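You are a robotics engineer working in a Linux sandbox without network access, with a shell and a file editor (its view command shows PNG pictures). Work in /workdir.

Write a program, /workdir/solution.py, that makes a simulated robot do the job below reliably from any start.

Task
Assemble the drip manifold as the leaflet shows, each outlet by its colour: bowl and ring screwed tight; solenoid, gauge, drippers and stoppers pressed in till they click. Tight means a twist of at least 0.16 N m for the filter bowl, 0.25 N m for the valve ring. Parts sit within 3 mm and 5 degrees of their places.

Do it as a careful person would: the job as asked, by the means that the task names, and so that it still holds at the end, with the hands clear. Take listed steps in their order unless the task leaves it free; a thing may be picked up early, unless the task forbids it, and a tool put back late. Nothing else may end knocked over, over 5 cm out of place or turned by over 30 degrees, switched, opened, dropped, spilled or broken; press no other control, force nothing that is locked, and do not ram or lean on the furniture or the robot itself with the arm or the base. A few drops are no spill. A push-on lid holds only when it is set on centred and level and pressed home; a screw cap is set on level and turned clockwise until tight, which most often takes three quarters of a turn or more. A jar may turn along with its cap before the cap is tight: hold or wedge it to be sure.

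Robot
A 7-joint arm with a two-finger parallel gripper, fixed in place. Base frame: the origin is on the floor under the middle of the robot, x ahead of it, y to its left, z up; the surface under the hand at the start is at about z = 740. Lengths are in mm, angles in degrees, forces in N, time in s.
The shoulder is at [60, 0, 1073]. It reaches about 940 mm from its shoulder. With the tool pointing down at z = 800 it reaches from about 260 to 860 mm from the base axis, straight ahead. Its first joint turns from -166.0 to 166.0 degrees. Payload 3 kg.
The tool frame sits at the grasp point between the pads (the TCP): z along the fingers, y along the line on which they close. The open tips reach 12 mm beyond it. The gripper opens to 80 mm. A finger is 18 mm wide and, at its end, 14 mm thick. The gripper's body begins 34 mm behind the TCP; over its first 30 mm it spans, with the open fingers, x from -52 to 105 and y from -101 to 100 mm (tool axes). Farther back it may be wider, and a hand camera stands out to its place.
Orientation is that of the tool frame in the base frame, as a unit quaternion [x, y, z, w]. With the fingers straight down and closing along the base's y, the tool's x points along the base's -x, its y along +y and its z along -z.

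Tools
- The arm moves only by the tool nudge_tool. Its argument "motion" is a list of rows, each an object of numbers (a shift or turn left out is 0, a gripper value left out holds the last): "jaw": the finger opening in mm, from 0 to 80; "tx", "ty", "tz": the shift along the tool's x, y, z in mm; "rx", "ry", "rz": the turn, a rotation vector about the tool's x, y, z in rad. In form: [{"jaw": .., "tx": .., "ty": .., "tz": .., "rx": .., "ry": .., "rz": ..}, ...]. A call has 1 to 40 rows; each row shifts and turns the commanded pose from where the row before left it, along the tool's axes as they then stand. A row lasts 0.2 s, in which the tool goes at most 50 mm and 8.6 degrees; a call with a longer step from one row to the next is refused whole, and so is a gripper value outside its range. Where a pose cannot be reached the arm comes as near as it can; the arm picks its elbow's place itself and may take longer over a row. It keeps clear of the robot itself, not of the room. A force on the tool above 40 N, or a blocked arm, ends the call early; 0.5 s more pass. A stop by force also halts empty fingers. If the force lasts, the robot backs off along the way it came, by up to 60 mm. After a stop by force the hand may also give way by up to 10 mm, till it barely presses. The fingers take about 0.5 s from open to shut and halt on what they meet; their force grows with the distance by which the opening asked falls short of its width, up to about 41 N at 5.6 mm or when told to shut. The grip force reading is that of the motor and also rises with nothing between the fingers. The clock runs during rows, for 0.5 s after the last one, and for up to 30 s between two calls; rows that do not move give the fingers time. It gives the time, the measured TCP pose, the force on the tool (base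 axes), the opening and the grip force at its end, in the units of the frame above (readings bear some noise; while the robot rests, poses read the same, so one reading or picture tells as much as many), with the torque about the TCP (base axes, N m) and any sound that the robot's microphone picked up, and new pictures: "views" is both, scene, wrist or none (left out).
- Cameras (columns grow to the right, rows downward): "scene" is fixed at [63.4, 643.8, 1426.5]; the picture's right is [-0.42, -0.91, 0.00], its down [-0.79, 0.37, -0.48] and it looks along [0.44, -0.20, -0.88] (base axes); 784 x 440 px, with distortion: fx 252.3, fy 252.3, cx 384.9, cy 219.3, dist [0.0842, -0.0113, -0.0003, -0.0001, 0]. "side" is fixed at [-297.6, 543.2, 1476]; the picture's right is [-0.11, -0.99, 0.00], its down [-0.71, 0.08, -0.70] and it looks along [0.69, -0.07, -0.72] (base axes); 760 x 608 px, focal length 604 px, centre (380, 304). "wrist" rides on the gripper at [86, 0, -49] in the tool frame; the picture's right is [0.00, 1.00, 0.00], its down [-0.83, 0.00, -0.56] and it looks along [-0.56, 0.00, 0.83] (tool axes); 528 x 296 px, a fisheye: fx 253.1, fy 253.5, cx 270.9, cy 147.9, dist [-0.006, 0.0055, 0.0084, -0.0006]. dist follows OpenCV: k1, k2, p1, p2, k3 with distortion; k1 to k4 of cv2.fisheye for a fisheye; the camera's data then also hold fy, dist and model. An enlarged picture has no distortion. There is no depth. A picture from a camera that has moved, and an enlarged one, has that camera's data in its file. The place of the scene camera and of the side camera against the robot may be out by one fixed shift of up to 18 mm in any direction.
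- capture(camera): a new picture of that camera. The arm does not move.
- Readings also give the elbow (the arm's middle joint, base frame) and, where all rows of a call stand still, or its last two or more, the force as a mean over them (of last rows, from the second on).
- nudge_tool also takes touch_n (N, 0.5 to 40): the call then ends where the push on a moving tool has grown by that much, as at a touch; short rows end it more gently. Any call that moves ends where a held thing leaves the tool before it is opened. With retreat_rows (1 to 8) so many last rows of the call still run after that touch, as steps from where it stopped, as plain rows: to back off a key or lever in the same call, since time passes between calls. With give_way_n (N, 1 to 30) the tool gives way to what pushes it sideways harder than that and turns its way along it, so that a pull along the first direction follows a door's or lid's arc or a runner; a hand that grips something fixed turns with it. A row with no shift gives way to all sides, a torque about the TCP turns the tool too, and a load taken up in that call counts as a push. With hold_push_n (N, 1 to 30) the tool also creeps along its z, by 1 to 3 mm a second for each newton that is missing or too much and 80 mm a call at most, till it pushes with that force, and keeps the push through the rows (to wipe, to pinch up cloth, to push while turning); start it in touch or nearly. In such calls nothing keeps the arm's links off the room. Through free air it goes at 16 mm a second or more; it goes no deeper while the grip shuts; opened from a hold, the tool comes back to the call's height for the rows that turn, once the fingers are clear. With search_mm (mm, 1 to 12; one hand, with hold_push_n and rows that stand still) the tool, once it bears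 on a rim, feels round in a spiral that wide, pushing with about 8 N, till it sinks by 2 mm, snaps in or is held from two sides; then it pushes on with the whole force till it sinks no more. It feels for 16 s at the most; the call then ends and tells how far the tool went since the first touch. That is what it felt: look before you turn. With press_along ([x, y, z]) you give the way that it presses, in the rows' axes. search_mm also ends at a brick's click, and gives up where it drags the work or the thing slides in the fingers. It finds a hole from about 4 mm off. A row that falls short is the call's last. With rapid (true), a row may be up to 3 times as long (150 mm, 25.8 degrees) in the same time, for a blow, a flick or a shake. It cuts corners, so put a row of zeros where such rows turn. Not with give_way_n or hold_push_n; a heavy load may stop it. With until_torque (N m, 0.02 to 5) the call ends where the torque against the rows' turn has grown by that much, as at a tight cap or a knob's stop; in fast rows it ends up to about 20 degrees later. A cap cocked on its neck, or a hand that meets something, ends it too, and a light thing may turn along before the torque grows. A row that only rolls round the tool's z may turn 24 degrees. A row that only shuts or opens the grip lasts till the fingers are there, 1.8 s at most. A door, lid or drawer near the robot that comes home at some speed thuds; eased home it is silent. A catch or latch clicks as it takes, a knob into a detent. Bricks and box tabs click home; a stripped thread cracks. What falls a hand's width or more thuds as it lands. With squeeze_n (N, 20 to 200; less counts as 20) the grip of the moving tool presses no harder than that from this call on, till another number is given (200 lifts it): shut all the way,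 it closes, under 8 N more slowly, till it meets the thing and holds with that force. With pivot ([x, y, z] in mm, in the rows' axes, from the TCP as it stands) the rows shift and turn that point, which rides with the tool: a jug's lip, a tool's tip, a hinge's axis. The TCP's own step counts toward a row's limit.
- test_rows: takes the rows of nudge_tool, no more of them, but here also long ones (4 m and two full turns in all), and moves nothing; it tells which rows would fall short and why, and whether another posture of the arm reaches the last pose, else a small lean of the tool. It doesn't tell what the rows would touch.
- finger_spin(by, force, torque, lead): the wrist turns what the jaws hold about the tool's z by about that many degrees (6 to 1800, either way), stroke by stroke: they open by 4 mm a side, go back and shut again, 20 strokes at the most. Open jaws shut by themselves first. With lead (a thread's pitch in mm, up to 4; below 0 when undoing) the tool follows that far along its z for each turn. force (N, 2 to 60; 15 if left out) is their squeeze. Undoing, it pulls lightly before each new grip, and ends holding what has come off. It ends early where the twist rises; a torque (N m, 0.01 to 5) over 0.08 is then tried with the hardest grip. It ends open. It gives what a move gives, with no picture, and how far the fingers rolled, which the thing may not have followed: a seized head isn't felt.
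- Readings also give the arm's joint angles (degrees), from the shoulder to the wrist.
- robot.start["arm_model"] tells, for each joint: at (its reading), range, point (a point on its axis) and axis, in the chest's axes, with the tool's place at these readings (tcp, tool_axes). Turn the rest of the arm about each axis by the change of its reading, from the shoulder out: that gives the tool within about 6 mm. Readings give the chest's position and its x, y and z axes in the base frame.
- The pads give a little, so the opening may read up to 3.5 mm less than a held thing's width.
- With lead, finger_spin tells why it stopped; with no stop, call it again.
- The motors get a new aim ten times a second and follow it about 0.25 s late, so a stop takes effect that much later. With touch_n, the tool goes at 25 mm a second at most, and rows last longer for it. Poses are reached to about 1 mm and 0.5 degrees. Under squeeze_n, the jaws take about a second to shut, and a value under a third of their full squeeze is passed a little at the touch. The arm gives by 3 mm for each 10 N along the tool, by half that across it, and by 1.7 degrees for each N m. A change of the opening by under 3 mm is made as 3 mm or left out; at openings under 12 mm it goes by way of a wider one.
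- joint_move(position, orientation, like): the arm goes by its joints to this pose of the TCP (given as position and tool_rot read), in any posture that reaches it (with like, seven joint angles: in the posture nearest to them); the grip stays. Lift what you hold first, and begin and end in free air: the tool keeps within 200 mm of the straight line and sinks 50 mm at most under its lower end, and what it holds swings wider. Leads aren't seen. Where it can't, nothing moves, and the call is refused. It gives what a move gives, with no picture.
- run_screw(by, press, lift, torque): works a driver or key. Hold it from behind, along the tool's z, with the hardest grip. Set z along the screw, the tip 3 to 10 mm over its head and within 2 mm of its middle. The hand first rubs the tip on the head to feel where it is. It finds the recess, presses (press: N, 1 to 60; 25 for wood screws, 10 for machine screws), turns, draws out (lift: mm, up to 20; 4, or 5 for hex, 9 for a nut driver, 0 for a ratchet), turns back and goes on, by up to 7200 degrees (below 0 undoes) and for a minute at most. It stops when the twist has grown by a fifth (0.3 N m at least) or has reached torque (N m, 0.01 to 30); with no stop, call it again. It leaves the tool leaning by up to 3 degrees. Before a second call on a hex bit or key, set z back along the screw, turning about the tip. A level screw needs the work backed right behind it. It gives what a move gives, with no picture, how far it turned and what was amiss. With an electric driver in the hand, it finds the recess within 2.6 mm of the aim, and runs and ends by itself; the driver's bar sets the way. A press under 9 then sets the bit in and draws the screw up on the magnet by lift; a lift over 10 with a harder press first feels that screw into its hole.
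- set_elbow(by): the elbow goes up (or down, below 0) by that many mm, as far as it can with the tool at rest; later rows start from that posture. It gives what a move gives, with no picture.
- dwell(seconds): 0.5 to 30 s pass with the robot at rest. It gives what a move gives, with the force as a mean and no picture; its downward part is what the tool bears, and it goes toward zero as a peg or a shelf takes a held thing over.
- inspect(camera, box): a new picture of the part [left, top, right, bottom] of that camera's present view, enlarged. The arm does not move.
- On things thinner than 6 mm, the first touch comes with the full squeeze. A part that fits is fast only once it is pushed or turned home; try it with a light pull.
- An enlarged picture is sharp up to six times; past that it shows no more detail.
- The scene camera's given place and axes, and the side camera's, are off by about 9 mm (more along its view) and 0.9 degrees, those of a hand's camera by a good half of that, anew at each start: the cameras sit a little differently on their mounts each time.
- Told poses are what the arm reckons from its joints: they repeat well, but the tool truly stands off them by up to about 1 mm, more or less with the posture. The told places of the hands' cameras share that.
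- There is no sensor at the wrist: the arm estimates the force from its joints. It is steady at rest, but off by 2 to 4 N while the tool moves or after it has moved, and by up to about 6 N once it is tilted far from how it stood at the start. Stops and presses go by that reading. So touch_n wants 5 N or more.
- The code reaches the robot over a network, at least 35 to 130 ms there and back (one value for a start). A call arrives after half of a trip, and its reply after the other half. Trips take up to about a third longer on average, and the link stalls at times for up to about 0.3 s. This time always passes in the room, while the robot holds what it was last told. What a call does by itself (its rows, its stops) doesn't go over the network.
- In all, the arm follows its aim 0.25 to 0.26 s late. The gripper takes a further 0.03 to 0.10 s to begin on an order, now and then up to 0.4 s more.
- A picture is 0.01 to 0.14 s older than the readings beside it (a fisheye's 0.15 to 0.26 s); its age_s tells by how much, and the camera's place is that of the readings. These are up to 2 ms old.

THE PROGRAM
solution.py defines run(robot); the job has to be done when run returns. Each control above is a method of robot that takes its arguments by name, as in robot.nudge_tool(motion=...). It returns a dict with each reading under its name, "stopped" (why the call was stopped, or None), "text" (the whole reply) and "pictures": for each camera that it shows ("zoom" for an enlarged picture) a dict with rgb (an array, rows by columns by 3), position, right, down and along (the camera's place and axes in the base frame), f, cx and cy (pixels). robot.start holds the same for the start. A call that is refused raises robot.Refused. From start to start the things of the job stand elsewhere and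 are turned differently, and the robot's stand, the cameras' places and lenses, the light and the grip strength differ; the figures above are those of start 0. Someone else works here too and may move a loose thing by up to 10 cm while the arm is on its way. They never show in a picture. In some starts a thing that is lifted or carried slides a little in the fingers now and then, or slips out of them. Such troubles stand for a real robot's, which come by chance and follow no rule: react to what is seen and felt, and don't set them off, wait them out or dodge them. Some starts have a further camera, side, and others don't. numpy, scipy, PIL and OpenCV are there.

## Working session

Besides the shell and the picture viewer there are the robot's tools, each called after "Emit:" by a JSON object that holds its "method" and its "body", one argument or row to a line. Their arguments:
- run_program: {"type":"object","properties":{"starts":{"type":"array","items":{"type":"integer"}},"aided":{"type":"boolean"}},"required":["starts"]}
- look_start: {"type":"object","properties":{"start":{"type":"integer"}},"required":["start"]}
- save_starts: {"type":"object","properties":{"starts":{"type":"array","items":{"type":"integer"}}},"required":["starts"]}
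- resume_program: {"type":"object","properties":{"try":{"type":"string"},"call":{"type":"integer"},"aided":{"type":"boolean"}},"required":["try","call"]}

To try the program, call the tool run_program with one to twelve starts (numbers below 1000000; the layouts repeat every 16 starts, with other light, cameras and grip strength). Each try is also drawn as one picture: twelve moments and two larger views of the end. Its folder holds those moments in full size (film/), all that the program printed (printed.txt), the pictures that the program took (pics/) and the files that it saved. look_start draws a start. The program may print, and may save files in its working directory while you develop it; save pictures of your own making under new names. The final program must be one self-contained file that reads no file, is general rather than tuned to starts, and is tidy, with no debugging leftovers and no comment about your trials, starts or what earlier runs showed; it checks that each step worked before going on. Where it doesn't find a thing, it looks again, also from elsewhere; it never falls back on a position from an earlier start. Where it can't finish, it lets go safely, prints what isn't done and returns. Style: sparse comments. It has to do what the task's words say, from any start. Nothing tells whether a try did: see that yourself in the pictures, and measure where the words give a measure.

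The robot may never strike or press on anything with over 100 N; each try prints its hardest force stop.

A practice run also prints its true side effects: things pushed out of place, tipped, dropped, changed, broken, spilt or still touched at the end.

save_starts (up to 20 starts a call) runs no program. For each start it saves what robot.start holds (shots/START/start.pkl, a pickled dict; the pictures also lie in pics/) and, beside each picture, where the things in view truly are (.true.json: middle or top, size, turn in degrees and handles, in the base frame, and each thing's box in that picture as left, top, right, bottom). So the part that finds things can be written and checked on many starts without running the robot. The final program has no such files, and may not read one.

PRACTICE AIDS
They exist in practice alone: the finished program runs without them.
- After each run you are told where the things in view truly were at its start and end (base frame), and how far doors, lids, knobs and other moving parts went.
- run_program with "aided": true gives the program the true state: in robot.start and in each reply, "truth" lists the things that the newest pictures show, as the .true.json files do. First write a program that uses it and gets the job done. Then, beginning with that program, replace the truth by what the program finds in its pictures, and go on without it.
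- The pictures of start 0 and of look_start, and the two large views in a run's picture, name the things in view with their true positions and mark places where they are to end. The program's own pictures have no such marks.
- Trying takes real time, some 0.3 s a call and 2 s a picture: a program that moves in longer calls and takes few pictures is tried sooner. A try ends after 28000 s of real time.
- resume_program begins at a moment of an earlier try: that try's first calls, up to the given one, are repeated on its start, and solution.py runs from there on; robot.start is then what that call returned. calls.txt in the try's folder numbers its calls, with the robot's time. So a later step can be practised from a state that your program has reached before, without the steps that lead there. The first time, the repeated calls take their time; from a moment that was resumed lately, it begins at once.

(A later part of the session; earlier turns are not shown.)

```bash
cd /workdir/dev; sed -n 1910,2197p final.py; sed -n 650,905p final.py
```

```text
        ports = [own] + [port for port in (VALVE, GAUGE_PORT, *OUTLETS) if own is not SOCKET and port is not own
                         and bench.is_open(port) and length(port.top - own.top) < (80 if step.kind is BOWL else 60)]
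        middle = bench.frame.world(np.mean([port.top for port in ports], 0))
        spread = max(length(bench.frame.world(port.top) - middle) + port.radius for port in ports)
        view = self.scout.port_view(ports, 2 * spread + 30)
        frame = match_ports(view, bench.frame, ports, 6, 0)[0]
        frame, support = fit_rims(view, frame, ports, [2, 2, 0.3, 0.1])
        if support < 12:
            self.planner.shunned.append(self.arm.pose)
            self.scout.realign()
            raise Trouble("the port isn't where it was")
        if own is not SOCKET:
            bench.frame = replace(frame, z=bench.frame.z)
        return frame

    def aim(self, step, goal):
        """Hovers over the port, measures it and the held part, and gives the pose at which the part is in."""
        arm, bench = self.arm, self.bench
        height = bench.frame.local(goal.carry(arm.held).foot)[2]
        top = bench.frame.world(SOCKET.top if step.kind is RING else step.port.top)
        for clearance in range(50, 111, 10):
            hover = goal.raised(top[2] - bench.frame.z - height + clearance)
            camera = arm.camera(hover)
            if camera.shows(camera.project(top), 28):
                break
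        self.planner.carry(hover)
        arm.held = self.imprint.follow(self.scout.close_up(arm.pose.carry(self.imprint.held)), arm.pose)
        frame = self.sight_port(step)
        rot = attitude(bearing(goal.rot[:, 0]), upright_pitch(arm.held))
        goal = Pose(frame.world(step.port.at(height)) - rot @ arm.held.foot, rot)
        if hand(self.grasp.width + 5).gap(goal.position, goal.rot, near(bench.obstacles(), goal.position)) < -1:
            raise Trouble("the hand doesn't fit as it was meant to")
        return goal

    def sink(self, goal, limit, rest=None):
        """Goes down by small steps till it is at `goal`, pushes with `limit` or a click is heard, then eases off.

        Gives how far above `goal` the hand has stayed.
        """
        arm, clicks = self.arm, self.arm.clicks
        rest = arm.weigh() if rest is None else rest
        give = arm.rot @ (GIVE * (UP @ arm.rot))
        for _ in range(60):
            load, left = arm.force - rest, arm.position[2] - goal.position[2]
            if left < 0.4 or load[2] > limit or length(arm.force) > 33 or arm.clicks > clicks:
                break
            if load[2] < 3 and limit < 15:
                arm.weigh((goal.position - arm.position) * [0.7, 0.7, 0] - min(left, 3) * UP)
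            else:
                aside = load * [1, 1, 0]
                arm.weigh(0.1 * unit(aside) * max(0, length(aside) - 4) - (4.5 if load[2] < 17 else 3) * give)
        left, push = arm.position[2] - goal.position[2], (arm.force - rest)[2]
        if push > 3:
            arm.weigh((push - 1) * give)
        return left

    def enter(self, step, goal):
        """Lowers the held part into its port, feeling for the way if it bears on a rim; gives the force at rest."""
        arm, short = self.arm, {"drop": 4.0, "press": 6.0, "screw": 10.5}[step.way]
        top = max([step.port.top[2]] + [part.at(part.kind.height)[2] for part in self.bench.fitted
                                        if length((part.foot - step.port.top)[:2]) < 1])
        arm.descend(goal.raised(top + 5 - self.bench.frame.local(goal.carry(arm.held).foot)[2]))
        rest = arm.weigh()
        left = self.sink(goal, 8, rest)
        if left > short:
            arm.nudge([row()] * 2, hold_push_n=9, search_mm=5, press_along=(-UP @ arm.rot).tolist())
            left = arm.position[2] - goal.position[2]
            arm.weigh(1.5 * UP)
        if left > short or not self.holding():
            self.misses += 1
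            raise Trouble(f"the {step.kind.name} doesn't go in")
        return rest

    def free_sweep(self, centre):
        """How far the hand can turn back, and then on, round a port without meeting anything."""
        arm, obstacles = self.arm, near(self.bench.obstacles(), centre)
        solid, yaw = hand(self.grasp.width + 7), bearing(arm.rot[:, 0])
        spare = np.degrees([arm.joints[6] - arm.kinematics.low[6], arm.kinematics.high[6] - arm.joints[6]]) - 12
        angles = np.arange(-int(spare[0]), spare[1], 5)
        free = {angle: solid.gap(centre - 2 * UP, attitude(yaw - angle), obstacles) > 1 for angle in angles}
        runs = [list(run) for clear, run in itertools.groupby(angles, key=free.get) if clear]
        if not runs:
            raise Trouble("there is no room to turn the hand")
        run = min(runs, key=lambda run: max(run[0], -run[-1], 0))
        return run[0], min(run[-1] - 10, run[0] + 250)

    def twist(self, centre, degrees, pace, **options):
        """Turns the held part clockwise round its port, following the thread; tells whether the twist stopped it."""
        arm = self.arm
        count, yaw = int(np.ceil(degrees / pace)), bearing(arm.rot[:, 0])
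        stroke = row(-UP @ arm.rot * LEAD * degrees / count / 360, -UP @ arm.rot * np.radians(degrees / count))
        stopped = arm.nudge([stroke] * count, pivot=((centre - arm.position) * [1, 1, 0] @ arm.rot).tolist(), **options)
        self.turned += (yaw - bearing(arm.rot[:, 0]) + 20) % 360 - 20
        if stopped and "torque" not in stopped:
            raise Trouble(f"the turning was stopped: {stopped}")
        return bool(stopped)

    def is_tight(self, step, centre):
        """Turns on by small steps till the twist is well beyond what the step asks, if it gets there."""
        twists = []
        for _ in range(6):
            self.twist(centre, 2.5, 2.5)
            twists.append(self.arm.reply["moment"][2])
            if len(twists) > 1 and np.mean(twists[-2:]) > step.twist + 0.29:
                return True
        return np.mean(twists) > step.twist + 0.15

    def regrip(self, pose):
        """Opens the fingers, turns the hand back to `pose` and shuts them again."""
        arm = self.arm
        back = (bearing(pose.rot[:, 0]) - bearing(arm.rot[:, 0]) + 40) % 360 - 40
        count = int(abs(back) / 22) + 1
        arm.jaws(self.grasp.width + 7)
        arm.nudge([row(spin=UP @ arm.rot * np.radians(back) / count)] * count)
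        arm.glide(pose)
        arm.jaws(0)
        if not self.holding():
            raise Trouble("the part has left its thread")

    def screw(self, step, centre):
        """Turns the held part, stroke by stroke, till it is tight; the strokes are short at the thread's end."""
        arm = self.arm
        first, last = self.free_sweep(centre)
        start, at = attitude(bearing(arm.rot[:, 0]) - first), 0.0
        for _ in range(60):
            stroke = min(last - at, max(THREAD + 30 - self.turned, 45))
            if stroke > 10:
                stopped = self.twist(centre, stroke, 7.5, until_torque=0.5)
                if (stopped or self.turned > THREAD) and self.is_tight(step, centre):
                    if self.turned < THREAD / 2:
                        raise Hopeless(f"the {step.kind.name} jams on its thread")
                    return
                if self.turned > 2 * THREAD:
                    break
            self.regrip(Pose(np.array([*centre[:2], arm.position[2]]), start))
            at = first
        raise Hopeless(f"the {step.kind.name} doesn't get tight")

    def insert(self, step):
        """Carries the held part to its port and puts it in."""
        arm = self.arm
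        usable = (arm.held.kind is step.kind and working_pitches(self.grasp.pose.carry(arm.held))
                  and abs(arm.held.axis[1]) < 0.5 and self.misses < 2 and not self.grasp.slack)
        options = usable and self.planner.placings(step, arm.held, self.bench.obstacles())
        if not options:
            return self.park()
        goal = self.aim(step, options[0])
        self.clicks, self.turned = arm.clicks, 0
        rest = self.enter(step, goal)
        self.seated = True
        if step.way == "screw":
            arm.weigh(-1.5 * UP)
            self.screw(step, goal.carry(arm.held).foot * [1, 1, 0] + goal.position[2] * UP)
            self.tight = True
        elif step.way == "press" and arm.clicks == self.clicks:
            self.sink(goal.raised(-4), 29, rest)
        self.withdraw()

    def withdraw(self):
        arm = self.arm
        self.let_go(5)
        arm.glide(arm.pose.raised(20), 10)
        arm.glide(arm.pose.raised(70 if arm.rot[2, 0] < -0.4 else 40), rest=1)

    # -- checking and mending

    def tamp(self, step):
        """Presses a part home from above with the fingertips."""
        arm, bench = self.arm, self.bench
        shoulder = max(height for radius, height in step.kind.profile if radius > 4.5)
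        tips = bench.frame.world(step.port.at(step.seat + shoulder))
        arm.jaws(7)
        poses = [Pose(tips + 12 * UP, attitude(yaw)) for yaw in range(0, 360, 15)]
        for pose in self.planner.workable(poses, hand(7), bench.obstacles(), 2, HOVER)[:1]:
            self.planner.travel(pose.raised(HOVER))
            arm.descend(pose.raised(12))
            rest = arm.weigh()
            self.sink(pose.raised(-3), 8, rest)
            arm.glide(pose.raised(HOVER), 20, rest=1)

    def retake(self, step, part):
        """Takes hold again of a part that is at its port but not home, to screw it on or to lay it out afresh."""
        arm, obstacles = self.arm, self.bench.obstacles()
        grasp = next((grasp for pitch in working_pitches(part)
                      for grasp in self.planner.working_grasps(part, pitch, obstacles)), None)
        if grasp is None:
            raise Hopeless(f"the {step.kind.name} sits badly and can't be taken again")
        arm.jaws(grasp.opening)
        self.planner.travel(grasp.pose.raised(HOVER))
        self.grip(part, grasp)
        if step.way == "screw":
            self.screw(step, arm.position - max(0, part.foot[2] - self.bench.placed(step.home).foot[2]) * UP)
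            self.tight = True
            self.withdraw()
        else:
            self.seated, self.misses = False, 2
            arm.glide(arm.pose.raised(HOVER), 10)

    def at_port(self, step):
        """The step's part as the camera sees it at its port, or None if it isn't seen there from several sides."""
        for side in (None, 50, -50):
            if side is not None:
                self.scout.realign()
            home = self.bench.placed(step.home)
            if side is None or self.scout.look_at(home.middle, (200, 240), (10, 0, 20), [self.scout.front + side]):
                view = self.scout.close_up(home)
                seen = fit_part(view, home, np.eye(3), [0.7, 0.7, 3, 2, 2, 0.1], home.foot, 3.0)
                if min(seen.score, Patch(view, step.kind, seen.middle).agreement(seen)) > 0.3:
                    return seen
        return None

    def confirm(self, step):
        """Tells whether the part that has been put in is home and fast; if not, it is seen to."""
        if self.arm.clicks > self.clicks if step.way == "press" else self.tight:
            return True
        seen, home = self.at_port(step), self.bench.placed(step.home)
        if seen is None:
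            self.seated = False
            self.scout.search(home.foot)
        elif step.way == "press" and self.misses < 2:
            self.misses += 1
            self.tamp(step)
        elif step.way == "drop" and seen.foot[2] - home.foot[2] < 4.5 and seen.tilt < 12:
            return True
        else:
            self.retake(step, seen)
        return False

    def recover(self):
        """Gets the hand clear, and looks for a part that has left it."""
        arm = self.arm
        self.planner.shunned.append(self.planner.goal)
        arm.nudge([row()] * 3)
        lost = arm.held is not None and not self.holding()
        place = arm.position
        if arm.held is None or lost or self.seated:
            arm.held = None
            arm.jaws(max(arm.opening, self.grasp.width if self.grasp else 0) + 6)
        if arm.position[2] < TABLE + 170:
            arm.line(arm.pose.raised(HOVER), 20, rest=1)
        if lost and not self.seated:
            self.scout.search(place)

    def do(self, step):
        self.seated = self.tight = False
        self.planner.shunned, reason = [], "it never came home"
        for _ in range(24):
            try:
                if self.seated:
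                    if self.confirm(step):
                        break
                elif self.arm.held is None:
                    self.fetch(step)
                else:
                    self.insert(step)
            except Trouble as trouble:
                reason = str(trouble)
                with suppress(Trouble):
                    self.recover()
        else:
            raise Hopeless(f"the {step.kind.name} couldn't be fitted ({reason})")
        self.bench.fitted.append(step.home)
        if step.way == "screw":
            with suppress(Trouble):
                self.scout.realign()

    def retire(self):
        """Lets go safely of what the hand still holds and takes the hand up, clear of everything."""
        arm = self.arm
        with suppress(Trouble):
            if arm.held and self.seated:
                self.withdraw()
            elif arm.held:
                self.park()
        with suppress(Trouble):
            arm.line(arm.pose.raised(max(0, TABLE + 260 - arm.position[2])))


def run(robot):
    fitter, steps = Fitter(robot), list(FIRST_STEPS)
    try:
        steps = fitter.prepare()
        while steps:
            fitter.do(steps[0])
            steps.pop(0)
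    except Hopeless as reason:
        print(f"Stopped, as {reason}. Not fitted: {', '.join(step.kind.name for step in steps)}.")
    fitter.retire()
    return frame.nudged(fit.x[:4]), fit.x[4:10]


# ---------------------------------------------------------------- seeing the parts

def paint(view, part, shape, corner=(0, 0), zoom=1.0):
    """The part's picture as band numbers counted from 1, with the colours of these numbers."""
    kind = part.kind
    pixels = (view.project(part.rings(kind.profile, 20)) - corner) * zoom
    heights = kind.profile[:, 1]
    eye = (view.eye - part.foot) @ part.axis
    canvas = np.zeros(shape, np.uint8)
    for i in sorted(np.flatnonzero(np.diff(heights) > 0), key=lambda i: -abs(heights[i:i + 2].mean() - eye)):
        fill(canvas, pixels[i:i + 2], int(i) + 1)
    colours = [None] + kind.colours
    for radius, height, colour, side in kind.marks:
        if side * (eye - height) > 0:
            fill(canvas, (view.project(part.rings(np.array([[radius, height]]), 20)) - corner) * zoom, len(colours))
            colours.append(colour)
    return canvas, colours


class Patch:
    """A cut-out of a view's colour maps round a part of some kind, to compare with painted parts."""

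    def __init__(self, view, kind, point, cells=56):
        self.view = view
        radius = np.hypot(kind.radius, kind.height / 2) * 1.35 + 4
        middle = view.project(point)
        rim = view.project(point + radius * circle(8)[:, :2] @ np.array(across(unit(point - view.eye))))
        half = np.abs(rim - middle).max()
        self.corner, self.zoom, self.shape = middle - half, cells / (2 * half), (cells, cells)
        steps = (np.arange(cells) + 0.5) / self.zoom
        self.pixels = (self.corner + np.dstack(np.meshgrid(steps, steps))).astype(np.float32)
        self.seen = self.cut(1 - view.hidden) > 0.5
        self.maps = {name: self.cut(view.colours[name]) * self.seen for name in kind.palette | {"white", "hole"}}
        if kind is SPRING:
            self.maps["grey"] = cv2.morphologyEx(self.maps["grey"], cv2.MORPH_CLOSE, np.ones((5, 5)))
        self.own = np.maximum.reduce([self.maps[name] for name in kind.palette])

    def cut(self, image):
        return cv2.remap(image.astype(np.float32), self.pixels - 0.5, None, cv2.INTER_LINEAR)

    def paint(self, part):
        return paint(self.view, part, self.shape, self.corner, self.zoom)

    def visible(self, part):
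        body = self.paint(part)[0] > 0
        return (body & self.seen).sum() / max(1, body.sum())

    def setting(self, part):
        """The share of the part's surroundings that is bare bench."""
        body = (self.paint(part)[0] > 0).astype(np.uint8)
        halo = (cv2.dilate(body, np.ones((15, 15))) > cv2.dilate(body, np.ones((5, 5)))) & self.seen
        return 1 - self.cut(self.view.colours["matter"])[halo].sum() / (halo.sum() + 1)

    def agreement(self, part):
        """Overlap of the painted part with its colours, from 0 to 1."""
        canvas, colours = self.paint(part)
        body = canvas > 0
        hits, sizes = {}, {}
        for number in np.unique(canvas[body]):
            name = colours[number]
            if name in self.maps:
                band = (canvas == number) & self.seen
                hits[name] = hits.get(name, 0) + self.maps[name][band].sum()
                sizes[name] = sizes.get(name, 0) + band.sum()
        if "steel" in hits:  # it looks like the bench wherever it mirrors it
            sizes["steel"] = hits["steel"] + 0.15 * (sizes["steel"] - hits["steel"])
        size = sum(sizes.values())
        if size < 12:
            return 0.0
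        halo = cv2.dilate(body.astype(np.uint8), np.ones((11, 11), np.uint8)).astype(bool) & ~body
        weakest = min(hits[c] / sizes[c] for c in sizes if sizes[c] > 0.1 * size)
        hidden = 1 - (body & self.seen).sum() / body.sum()
        return float(sum(hits.values()) / (size + self.own[halo].sum()) * min(1, 0.4 + weakest) * (1 - 0.3 * hidden))


def recognise(view, pixel, kind, floor):
    """The resting poses of `kind` that explain the spot at `pixel` best."""
    found = []
    for tilt in kind.rests:
        level = Part.resting(kind, np.zeros(2), tilt, 0, floor).middle[2]
        middle = view.on_level(pixel, level)[0]
        patch = Patch(view, kind, middle)

        def scored(x):
            part = Part.resting(kind, x[:2], tilt, x[2], floor)
            part.score = patch.agreement(part) * (1 - 0.05 * kind.rests.index(tilt))
            return part

        def centred(yaw):
            at = middle
            for _ in range(1 if patch.seen.all() else 3):
                canvas, colours = patch.paint(Part.resting(kind, at, tilt, yaw, floor))
                shown = np.isin(canvas, [n for n, c in enumerate(colours) if c in patch.maps]) & patch.seen
                if shown.any():
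                    at = at + middle - view.on_level(patch.pixels[shown].mean(0), level)[0]
            return np.r_[at[:2], yaw]

        standing = tilt in (0, 180)
        starts = [(x, scored(x)) for x in map(centred, [0] if standing else range(0, 360, 24))]
        moves = np.kron(np.diag([1, 1, 4])[:2 if standing else 3], [[1], [-1]])
        for x, part in sorted(starts, key=lambda start: -start[1].score)[:3]:
            for step in (2.0, 2.0, 1.0, 1.0, 0.5):
                if part.score > 0.3:
                    for move in moves * step:
                        other = scored(x + move)
                        if other.score > part.score:
                            x, part = x + move, other
            if not any(angle_between(part.facing(other.axis).axis, other.axis) < 12 for other in found):
                found.append(part)
    ranked = sorted(found, key=lambda part: -part.score)
    return [part for part in ranked if part in ranked[:2] or part is found[0] or part.tilt > 179]


def spots(view, kind):
    """Middles of the patches of colour that are about as large as `kind`."""
    mask = (np.maximum.reduce([view.colours[c] for c in kind.palette]) > 0.45) & (view.hidden == 0)
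    gap = max(1, int(view.scale(view.on_level([view.width / 2, view.height / 2], TABLE)[0])))
    mask = cv2.morphologyEx(mask.astype(np.uint8), cv2.MORPH_CLOSE, np.ones((2 * gap + 1,) * 2, np.uint8))
    small, large = sorted([np.pi * kind.radius ** 2, 1.4 * kind.radius * kind.height])
    found = []
    for outline in cv2.findContours(mask, cv2.RETR_EXTERNAL, cv2.CHAIN_APPROX_NONE)[0]:
        m = cv2.moments(outline)
        if m["m00"] > 8:
            pixel = np.array([m["m10"], m["m01"]]) / m["m00"] + 0.5
            area = (m["m00"] + len(outline) / 2) / view.scale(view.on_level(pixel, TABLE + 15)[0]) ** 2
            if (0.2 if kind is GAUGE else 0.45) * small < area < 2.6 * large:
                found.append(pixel)
    return found


def contour(view, part):
    """Points on the part's visible outline, with outward directions and the colour inside."""
    kind = part.kind
    eye = view.eye - part.foot
    level = eye @ part.axis
    away = length(eye - level * part.axis)
    front = unit(eye - level * part.axis) if away > 1e-6 else across(part.axis)[0]
    plane = np.array([front, np.cross(part.axis, front)])
    closed = np.vstack([[0, 0], kind.profile, [0, kind.height]])
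    normals = unit(np.diff(closed, axis=0)[:, ::-1] * [1, -1])
    colours = [None] + kind.colours[:-1] + [None]
    points, outs, inside, outer = [], [], [], []

    def add(r, h, radial, out, colour, on_outline=True):
        points.append(part.foot + np.reshape(h, (-1, 1)) * part.axis + np.reshape(r, (-1, 1)) * radial)
        outs.append(np.broadcast_to(out, points[-1].shape))
        inside.extend([colour] * len(points[-1]))
        outer.extend([on_outline] * len(points[-1]))

    def rim(r, h, radial, hint, colour, on_outline=True):
        ray = part.foot + h * part.axis + r * radial - view.eye
        out = unit(np.cross(ray, np.cross(part.axis, radial)))
        out *= np.sign(np.sum(out * (hint[0] * radial + hint[1] * part.axis), 1))[:, None]
        add(r, h, radial, out, colour, on_outline)

    for i, (nr, nh) in enumerate(normals):
        (r0, h0), (r1, h1) = closed[i:i + 2]
        cosine = (r0 - nh * (level - h0) / nr) / max(away, 1e-6) if abs(nr) > 1e-6 else 2
        count = int((h1 - h0) / 1.0)
        if abs(cosine) < 1 and count:
            t = (np.arange(count) + 0.5) / count
            for side in (1, -1):
                radial = np.array([cosine, side * np.sqrt(1 - cosine ** 2)]) @ plane
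                add(r0 + t * (r1 - r0), h0 + t * (h1 - h0), radial, nr * radial + nh * part.axis, colours[i])
        if i:
            around = circle(max(8, int(2 * np.pi * r0)))[:, :2]
            facing = [n[0] * (away * around[:, 0] - r0) + n[1] * (level - h0) for n in normals[i - 1:i + 1]]
            edge = around[facing[0] * facing[1] < 0]
            colour = colours[i] if h1 > h0 else colours[i - 1]
            rim(r0, h0, edge @ plane, normals[i - 1] + normals[i], colour)
    for r, h, colour, side in kind.marks:
        if colour and side * (level - h) > 0.35 * away:
            around = circle(int(2 * np.pi * r))[:, :2]
            rim(r, h, around @ plane, (1, 0), colour, False)
    points, outs, inside, outer = np.vstack(points), np.vstack(outs), np.array(inside), np.array(outer)
    pixels = view.project(points)
    normal = unit(view.project(points + 0.05 * outs) - pixels)
    body = paint(view, part, view.hidden.shape)[0] > 0
    covered = view.sample(body.astype(np.float32), pixels + (1.5 + 0.35 * view.scale(part.middle)) * normal) > 0.3
    good = view.shows(pixels, 4) & ~(outer & covered)
    return points[good], pixels[good], normal[good], inside[good]


def edge_offsets(view, pixels, normal, inside, span, coarse):
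    """How far the picture's edges lie outside the model's, in pixels, and which of them count."""
    offsets = np.arange(-span, span + 0.01, 1.0 if coarse else 0.5)
    if coarse:
        width = max(2, int(span / 2))
        longer = np.arange(-width, len(offsets) + width) - span
        steps = np.zeros((len(pixels), len(offsets)))
        kernel = np.r_[np.linspace(0.3, 1, width), 0, -np.linspace(1, 0.3, width)] / (0.65 * width)
        for name in set(inside):
            own = inside == name
            profiles = view.sample(view.colours[name], pixels[own, None] + longer[:, None] * normal[own, None])
            steps[own] = np.lib.stride_tricks.sliding_window_view(profiles, len(kernel), axis=1) @ kernel
        offset, strength, inner = peak(steps, offsets)
        return offset, inner & (strength > 0.25)
    profiles = view.sample(np.sqrt(blur(view.image, 0.9) + 2), pixels[:, None] + offsets[:, None] * normal[:, None])
    change = np.gradient(profiles, axis=1)
    tint = change - profiles * (change.sum(2) / profiles.sum(2))[..., None]
    offset, strength, inner = peak(np.linalg.norm(change, axis=2) + 2 * np.linalg.norm(tint, axis=2), offsets)
    return offset, inner & (strength > 0.07)


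def fit_part(view, part, basis, spread, pivot, reach=3.0):
    """Fits a pose to the edges. `spread` is how far it may be off: along, and in degrees round, `basis`.

    The result's score is the share of its outline that lies on an edge.
    """
    x = np.zeros(6)
    spread = np.array(spread, float) * np.repeat([1, np.pi / 180], 3)
    scale = view.scale(part.middle)
    fitted = part
    stages = [(reach, True), (reach, True), (max(1.2, reach / 2), True), (1.0, True), (0.6, False), (0.45, False)]
    for span, coarse in stages:
        points, pixels, normal, inside = contour(view, fitted)
        if len(points) < 12:
            return Part(part.kind, part.foot, part.axis)
        offset, good = edge_offsets(view, pixels, normal, inside, max(2.0, span * scale), coarse)
        slope = np.stack([np.sum((view.project(points + 0.1 * b) - pixels) * normal, 1) / 0.1 for b in np.eye(3)], 1)
        jac = np.hstack([slope @ basis, np.cross(points - pivot - basis @ x[:3], slope) @ basis])[good] / scale
        misfit, step = offset[good] / scale, np.zeros(6)
        for soft in np.geomspace(span, span / 4, 6):
            weight = 1 / (1 + ((misfit - jac @ step) / soft) ** 2) / (1.0 if coarse else 0.3)
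            weighted = jac.T * weight
            step = np.linalg.solve(weighted @ jac + np.diag(spread ** -2), weighted @ misfit - x / spread ** 2)
        x += step
        fitted = part.moved(basis @ x[:3], turn(basis @ x[3:]), pivot)
    fitted.score = float(np.sum(np.abs(misfit - jac @ step) < 0.3) / len(points))
    return fitted


def measured(view, part):
    """A recognised part, fitted to its edges; its score weighs both its colours and its outline."""
    along = heading(bearing(part.axis))
    standing = abs(part.axis[2]) > 0.99
    spread = [3, 3, 0.3, 0.7, 0.7, 0.1] if standing else [3, 3, 0.3, 0.1, 1.5, 8]
    fitted = fit_part(view, part, np.column_stack([along, np.cross(UP, along), UP]), spread, part.middle, 2.0)
    patch = Patch(view, part.kind, fitted.middle)
    rest = int(np.abs(np.array(part.kind.rests) - part.tilt).argmin())
    visible = patch.visible(fitted)
    fitted.score = 0.55 * patch.agreement(fitted) + 0.45 * fitted.score - 0.03 * rest
    fitted.score *= ramp(patch.setting(fitted), 0.3, 0.75) * ramp(visible, 0.3, 0.8)
    fitted.sight = view.sight(fitted.middle) * visible ** 3
    if part.kind is BOWL and standing:
        top = view.project(fitted.middle + BOWL.height / 2 * UP + square(4, 2.5))
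        hollow = np.percentile(view.sample(view.colours["shade"], top), 20) < 0.16
        fitted.score += 0.1 * hollow if hollow == (part.axis[2] < 0) else -0.25
    return fitted.facing(UP - unit(fitted.middle * [1, 1, 0]) / 2)


# ---------------------------------------------------------------- seeing the leaflet and the racks
```

```bash
cd /workdir/dev; export OMP_NUM_THREADS=1 OPENBLAS_NUM_THREADS=1; cat pp.py mp.py s224.py raw.py; R=../runs/033_start256; cat $R/printed.txt; wc -l $R/calls.txt; ls $R $R/pics | head -20; ls $R/pics | wc -l
```

```text
import sys, glob, json, numpy as np, os
run, lo, hi = sys.argv[1], int(sys.argv[2]), int(sys.argv[3])
fs = [f for f in glob.glob(f'/workdir/runs/{run}/pics/*wrist.json') if lo <= int(os.path.basename(f).split('_')[0]) <= hi]
fs.sort(key=lambda f: int(os.path.basename(f).split('_')[0]))
E = np.array([[0, 1, 0], [-0.83, 0, -0.56], [-0.56, 0, 0.83]]).T
for f in fs:
    d = json.load(open(f)); d = d.get('camera', d)
    A = np.array([d['right'], d['down'], d['along']]).T
    R = A @ np.linalg.inv(E)
    tcp = np.array(d['position']) - R @ [86, 0, -49]
    print(os.path.basename(f), tcp.round(0), 'pitch %.0f' % np.degrees(np.arcsin(np.clip(R[2, 0], -1, 1))), 'yaw %.0f' % np.degrees(np.arctan2(R[1, 0], R[0, 0])))
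import sys, glob, cv2, numpy as np, os
run, lo, hi = sys.argv[1], int(sys.argv[2]), int(sys.argv[3])
S = int(os.environ.get('S', 240)); C = int(os.environ.get('C', 6))
fs = [f for f in glob.glob(f'/workdir/runs/{run}/pics/*.png') if lo <= int(os.path.basename(f).split('_')[0]) <= hi]
fs.sort(key=lambda f: int(os.path.basename(f).split('_')[0]))
only = os.environ.get('ONLY')
if only: fs = [f for f in fs if only in f]
tiles = []
for f in fs:
    im = cv2.imread(f); h, w = im.shape[:2]; s = S / max(h, w)
    im = cv2.resize(im, None, fx=s, fy=s, interpolation=cv2.INTER_AREA)
    t = np.zeros((S if not only == 'wrist' else int(S*0.57), S, 3), np.uint8); t[:im.shape[0], :im.shape[1]] = im[:t.shape[0], :S]
    cv2.putText(t, os.path.basename(f).split('_')[0], (3, 14), 0, 0.5, (0, 255, 255), 1)
    tiles.append(t)
while len(tiles) % C: tiles.append(np.zeros_like(tiles[0]))
cv2.imwrite('/workdir/m0.png', np.vstack([np.hstack(tiles[i:i + C]) for i in range(0, len(tiles), C)]))
print(len(fs))
from raw import *
from mock import Mock
def scene(run, zooms):
    s=int(run.split('start')[1])
    frame,mount,gain=calib(run)
    r=Mock(s); a=Arm(r); b=Bench(); b.frame=frame; a.mount=mount; a.gain=gain
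    N=[n for n,k in names(run) if n>0 and k=='wrist']
    b.leaflet,sc=spot_leaflet(View(pic(run,N[1]),mount),frame.nudged([-130,210,0]))
    for n in N[2:10]:
        b.note_racks(b.mask(View(pic(run,n),mount,gain)))
    for n,place in zooms:
        b.learn(b.mask(View(pic(run,n),mount,gain)),np.array(place,float))
    return Handler(a,b)
if __name__=='__main__':
  for run,z in (('031_start224',[(256,(263,872,749))]),('031_start226',[(843,(860,340,750))])):
    h=scene(run,z); b=h.bench; k=h.kinematics
    print(run,'shoulder',k.shoulder,b.leaflet)
    for p in b.loose:
        print(p.kind.name,p.middle.round(),round(p.tilt),round(bearing(p.axis)),'r',length((p.middle-k.shoulder)[:2]),'leaflet',b.leaflet.local(p.middle).round())
    p=[p for p in b.loose if 'blue' not in p.kind.name][0]
    out=bearing(p.middle-k.shoulder); obs=b.obstacles(p); hold=HOLDS[p.kind]; solid=hand(hold[1]+13)
    print('out',out)
    for pitch in (-53,-40,-28,-20,-10,0,10,20,28,37,47,53):
        line=''
        for d in range(-180,180,15):
            rot=attitude(out+d,pitch); pos=p.at(hold[0])-3.2*rot[:,2]; lift=max(0,p.lowest+FLOOR_GAP-solid.lowest(pos,rot)); pos[2]+=lift
            st=k.postures(pos[None],rot[None]); ok2=k.solve(pos[None]+HOVER*UP,rot[None],st[0],12)[1][0]
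            g=solid.gap(pos,rot,obs)
            line+=' %s%s%s'%('R' if np.isfinite(st[1][0]) and ok2 else 'r' if np.isfinite(st[1][0]) else '.', 'c' if g>2 else '.', 'z' if pos[2]-p.at(hold[0])[2]<11 else '.')
        print('%4d'%pitch,line)
from data2 import *
import json, glob
E = np.array([[0, 1, 0], [-0.83, 0, -0.56], [-0.56, 0, 0.83]]).T
def pic(run, n):
    f = [f for f in glob.glob(f'/workdir/runs/{run}/pics/*.json') if int(os.path.basename(f).split('_')[0]) == n][0]
    d = json.load(open(f)); d['rgb'] = cv2.imread(f[:-4] + 'png')[..., ::-1]; return d
def names(run):
    return sorted((int(os.path.basename(f).split('_')[0]), os.path.basename(f).split('_')[1][:-5]) for f in glob.glob(f'/workdir/runs/{run}/pics/*.json'))
def calib(run):
    N = [x for x in names(run) if x[0] > 0]
    frame = spot_manifold(View(pic(run, N[0][0])))[0]
    Z = [n for n, k in N if k == 'zoom'][1:5]
    views = [View(pic(run, n)) for n in Z]
    frame, mount = fit_mount(views, frame)
    top = views[0].project(frame.world(grid((-70, 70), (-5, 5), 55, 5)))
    grey = np.median(views[0].sample(views[0].image, top), 0)
    return frame, mount, grey.mean() / grey
View.number = 0
Stopped, as the green dripper couldn't be fitted (the green dripper isn't where it was). Not fitted: green dripper.
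1847 ../runs/033_start256/calls.txt
../runs/033_start256:
calls.txt
film
film.png
pics
printed.txt
solution.py

../runs/033_start256/pics:
000_scene.json
000_scene.png
000_side.json
000_side.png
000_wrist.json
000_wrist.png
003_wrist.json
003_wrist.png
007_wrist.json
007_wrist.png
008_zoom.json
1292
```

```bash
cd /workdir/dev; R=../runs/033_start256; grep -n "" $R/calls.txt | cut -c1-140 | sed -n 560,680p
```

```text
560:560 647.1 s joint_move
561:561 647.9 s nudge_tool
562:562 647.9 s capture
563:563 648.0 s inspect
564:564 648.3 s inspect
565:565 648.4 s inspect
566:566 648.6 s inspect
567:567 648.7 s inspect
568:568 653.1 s joint_move
569:569 653.9 s nudge_tool
570:570 654.0 s capture
571:571 654.0 s inspect
572:572 654.2 s inspect
573:573 656.5 s joint_move
574:574 657.3 s nudge_tool
575:575 657.4 s capture
576:576 657.4 s inspect
577:577 657.6 s inspect
578:578 657.8 s inspect
579:579 659.2 s nudge_tool
580:580 660.2 s nudge_tool
581:581 664.0 s nudge_tool
582:582 666.1 s joint_move
583:583 667.1 s nudge_tool
584:584 667.2 s capture
585:585 667.3 s inspect
586:586 667.4 s inspect
587:587 667.5 s inspect
588:588 670.0 s nudge_tool
589:589 671.0 s nudge_tool
590:590 672.0 s nudge_tool
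591:591 672.7 s nudge_tool
592:592 673.5 s nudge_tool
593:593 674.5 s nudge_tool
594:594 674.5 s inspect
595:595 675.8 s nudge_tool
596:596 677.1 s joint_move
597:597 678.4 s joint_move
598:598 679.7 s joint_move
599:599 680.7 s nudge_tool
600:600 680.7 s capture
601:601 680.8 s inspect
602:602 680.9 s inspect
603:603 681.1 s inspect
604:604 683.2 s nudge_tool
605:605 684.3 s nudge_tool
606:606 685.3 s nudge_tool
607:607 686.4 s nudge_tool
608:608 687.6 s nudge_tool
609:609 688.8 s nudge_tool
610:610 690.0 s nudge_tool
611:611 690.9 s nudge_tool
612:612 692.5 s nudge_tool
613:613 692.5 s inspect
614:614 693.9 s nudge_tool
615:615 696.9 s joint_move
616:616 697.6 s nudge_tool
617:617 697.7 s capture
618:618 697.8 s inspect
619:619 698.2 s inspect
620:620 700.6 s nudge_tool
621:621 701.7 s nudge_tool
622:622 702.6 s nudge_tool
623:623 703.4 s nudge_tool
624:624 704.2 s nudge_tool
625:625 705.2 s nudge_tool
626:626 705.2 s inspect
627:627 707.3 s nudge_tool
628:628 708.7 s joint_move
629:629 709.9 s joint_move
630:630 711.1 s joint_move
631:631 712.3 s joint_move
632:632 713.5 s joint_move
633:633 714.8 s joint_move
634:634 715.8 s nudge_tool
635:635 715.8 s inspect
636:636 716.4 s inspect
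637:637 718.1 s nudge_tool
638:638 719.1 s nudge_tool
639:639 720.1 s nudge_tool
640:640 720.9 s nudge_tool
641:641 721.7 s nudge_tool
642:642 722.8 s nudge_tool
643:643 724.0 s nudge_tool
644:644 725.2 s nudge_tool
645:645 726.4 s nudge_tool
646:646 727.5 s nudge_tool
647:647 728.7 s nudge_tool
648:648 729.9 s nudge_tool
649:649 731.0 s nudge_tool
650:650 732.2 s nudge_tool
651:651 733.4 s nudge_tool
652:652 734.5 s nudge_tool
653:653 735.7 s nudge_tool
654:654 736.9 s nudge_tool
655:655 738.1 s nudge_tool
656:656 739.5 s nudge_tool
657:657 740.6 s nudge_tool
658:658 741.8 s nudge_tool
659:659 743.3 s nudge_tool
660:660 746.9 s joint_move
661:661 747.9 s nudge_tool
662:662 748.0 s capture
663:663 748.1 s inspect
664:664 748.5 s inspect
665:665 748.8 s inspect
666:666 749.3 s inspect
667:667 749.9 s inspect
668:668 752.4 s nudge_tool
669:669 753.5 s nudge_tool
670:670 754.3 s nudge_tool
671:671 755.2 s nudge_tool
672:672 755.3 s inspect
673:673 757.6 s nudge_tool
674:674 758.6 s joint_move
675:675 759.6 s joint_move
676:676 760.9 s joint_move
677:677 762.3 s joint_move
678:678 763.6 s joint_move
679:679 764.9 s joint_move
680:680 766.2 s joint_move
```

```bash
cd /workdir/dev; export OMP_NUM_THREADS=1 OPENBLAS_NUM_THREADS=1; python3 pp.py 033_start256 700 1200 | head -50; cat mock.py; sed -n 1,30p data2.py; cat mc.py
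```

```text
715_wrist.json [538. 550. 817.] pitch 45 yaw 9
764_wrist.json [748. 397. 816.] pitch 10 yaw -5
788_wrist.json [557. 269. 817.] pitch 10 yaw 148
808_wrist.json [553. 271. 817.] pitch 45 yaw -31
852_wrist.json [573. 461. 821.] pitch -0 yaw -0
900_wrist.json [317. 296. 818.] pitch 40 yaw -85
947_wrist.json [714. 469. 817.] pitch 10 yaw 12
969_wrist.json [391. 272. 817.] pitch 10 yaw -81
984_wrist.json [394. 267. 817.] pitch 44 yaw 99
1031_wrist.json [673.  93. 815.] pitch -0 yaw -15
1049_wrist.json [678. 188. 816.] pitch -0 yaw -13
1068_wrist.json [675. 187. 818.] pitch 45 yaw -14
1117_wrist.json [514. 434. 817.] pitch 9 yaw -138
1122_wrist.json [537. 424. 954.] pitch 30 yaw 165
1128_wrist.json [517. 403. 953.] pitch 30 yaw 105
1138_wrist.json [515. 434. 816.] pitch 10 yaw -139
1143_wrist.json [537. 424. 954.] pitch 30 yaw 165
1148_wrist.json [482. 437. 954.] pitch 30 yaw -15
1155_wrist.json [515. 435. 816.] pitch 10 yaw -139
1160_wrist.json [537. 424. 954.] pitch 30 yaw 165
1166_wrist.json [483. 422. 954.] pitch 30 yaw 15
1173_wrist.json [514. 435. 816.] pitch 10 yaw -139
1178_wrist.json [538. 424. 954.] pitch 30 yaw 165
1183_wrist.json [491. 409. 954.] pitch 30 yaw 45
1192_wrist.json [ 95. 598. 994.] pitch 30 yaw -75
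1196_wrist.json [296. 414. 994.] pitch 30 yaw -115
1199_wrist.json [480. 230. 993.] pitch 30 yaw -115
from data import *
class Mock:
    class Refused(Exception): pass
    def __init__(s,n):
        s.start=pickle.load(open(f'/workdir/shots/{n}/start.pkl','rb')); s.k=Kinematics(s.start); s.q=np.radians(s.start['joint angles']); s.p=s.k.tcp; s.R=s.k.tool; s.w=80; s.t=0
    def rep(s): return {'position':s.p,'tool_rot':Rotation.from_matrix(s.R).as_quat(),'joint angles':np.degrees(s.q),'contact_force':[0,0,0],'gripper_width':s.w,'stopped':None,'text':''}
    def nudge_tool(s,motion,**o):
        for r in motion:
            s.w=r.get('jaw',s.w); p=s.p+s.R@[r.get(k,0) for k in('tx','ty','tz')]; R=s.R@turn([r.get(k,0) for k in('rx','ry','rz')])
            q,ok=s.k.solve(p[None],R[None],s.q[None],9); s.q=q[0]; s.p,s.R=p,R; s.t+=.2
            if not ok[0]: print('   row short')
        s.t+=.5; return s.rep()
    def joint_move(s,position,orientation,like):
        s.p=np.array(position); s.R=Rotation.from_quat(orientation).as_matrix(); s.q=np.radians(like); s.t+=3; return s.rep()
def fixtures(L):
    out={}
    for f in glob.glob(f'/workdir/shots/{L%16}/pics/*true.json')+glob.glob(f'/workdir/shots/{96+L%16 if L%16>3 else 112+L%16}/pics/*true.json'):
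        for t in json.load(open(f))['things']:
            if t['name'] not in NAMES: out.setdefault(t['name'],t)
    return out
from data import *
KN={k.name:k for k in KINDS}
def load(run):
    out=[]
    with open(f'/workdir/runs/{run}/pics.pkl','rb') as f:
        while True:
            try: out.append(pickle.load(f))
            except EOFError: return out
def PP(t): return t and Part(KN[t[0]],*t[1:])
def V(P,i):
    p=dict(P[i]); p['picture']=dict(p['picture'],rgb=cv2.imdecode(p['picture']['rgb'],1)); v=view_of(p); v.number=i; v.pose=Pose(p['position'],p['rot']); v.held=PP(p['held']); v.point=p['point']
    b=v.bench=Bench(); b.frame=p['frame'] and Frame(*p['frame']); b.leaflet=p['leaflet'] and Frame(*p['leaflet']); b.loose=[PP(t) for t in p['loose']]; b.fitted=[PP(t) for t in p['fitted']]; b.racks=p['racks'].astype(float)
    return v
def draw(v,parts=(),label=None,cols=((0,255,255),(255,0,255),(255,255,0))):
    im=bgr(v)
    for p,c in zip(parts,cols):
        for u in contour(v,p)[1]: cv2.circle(im,tuple(map(int,u*8-4)),6,c,-1,cv2.LINE_AA,3)
    cv2.putText(im,str(v.number if label is None else label),(5,22),0,.7,(255,255,255),2); return im
def handler(run,P,i):
    from mock import Mock
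    v=V(P,i); r=Mock(int(run.split('start')[1])%16); r.p,r.R,r.q=P[i]['position'],P[i]['rot'],P[i]['joints']; a=Arm(r); a.read(r.rep()); v.bench.trodden=list(P[i]['trodden'].astype(float))
    return Handler(a,v.bench),v
from data2 import *
from mock import Mock
import sys
S=pickle.load(open('scenes.pkl','rb'))
def build(L):
    f,l,r,parts=S[L]; a=Arm(Mock(L)); b=Bench(); b.frame=Frame(*f); b.leaflet=Frame(*l); b.racks=r
    b.loose=[Part(KN[n],ft,ax,0.9) for n,ft,ax in parts]; b.trodden=[p.middle for p in b.loose]
    return Handler(a,b)
def step_of(kind):
    return next((s for s in FIRST_STEPS if s.kind is kind), None) or Step(kind,OUTLETS[0],55,'press')
def case(seed):
    rng=np.random.default_rng(seed); L=seed%16; h=build(L); b=h.bench
    parts=sorted(b.loose,key=lambda p:min(KINDS.index(p.kind),8)+rng.random())
    i=rng.integers(16); b.loose=parts[i:]; b.fitted=[s.home for s in FIRST_STEPS[:i]]
    p=parts[i]; tree=cKDTree(b.obstacles(p)[:,:2][b.obstacles(p)[:,2]<TABLE+60])
    for _ in range(50):
        q=p.moved(heading(rng.uniform(0,360))*rng.uniform(50,100))
        if tree.query(q.skin[:,:2])[0].min()>7: break
    b.loose[0]=q
    return h,q
def can(h,p):
    return h.any_grasp(p) or h.direct_grasp(p,step_of(p.kind))
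if __name__=='__main__':
    for seed in range(int(sys.argv[1]),int(sys.argv[2])):
        h,q=case(seed); b=h.bench
        for p in b.loose:
            if length(p.middle-q.middle)<70 and not can(h,p):
                others=[length(o.middle-p.middle) for o in b.loose if o is not p]
                print(seed,'moved' if p is q else 'neigh',p.kind.name,round(p.tilt),'r %.0f'%length((p.middle-h.kinematics.shoulder)[:2]),'leaflet',b.leaflet.local(p.middle)[:2].round(),'man',b.frame.local(p.middle)[:2].round(),'near %.0f'%min(others+[999]),flush=True)
```

Emit:
{"method": "save_starts", "body": {
  "starts": [256]
}}

```text
shots/256: start.pkl, pics/000_scene.true.json, pics/000_wrist.true.json, pics/000_side.true.json
```

```bash
cd /workdir/dev; export OMP_NUM_THREADS=1 OPENBLAS_NUM_THREADS=1; C=5 S=300 python3 mp.py 033_start256 1117 1145
```

```text
17
```

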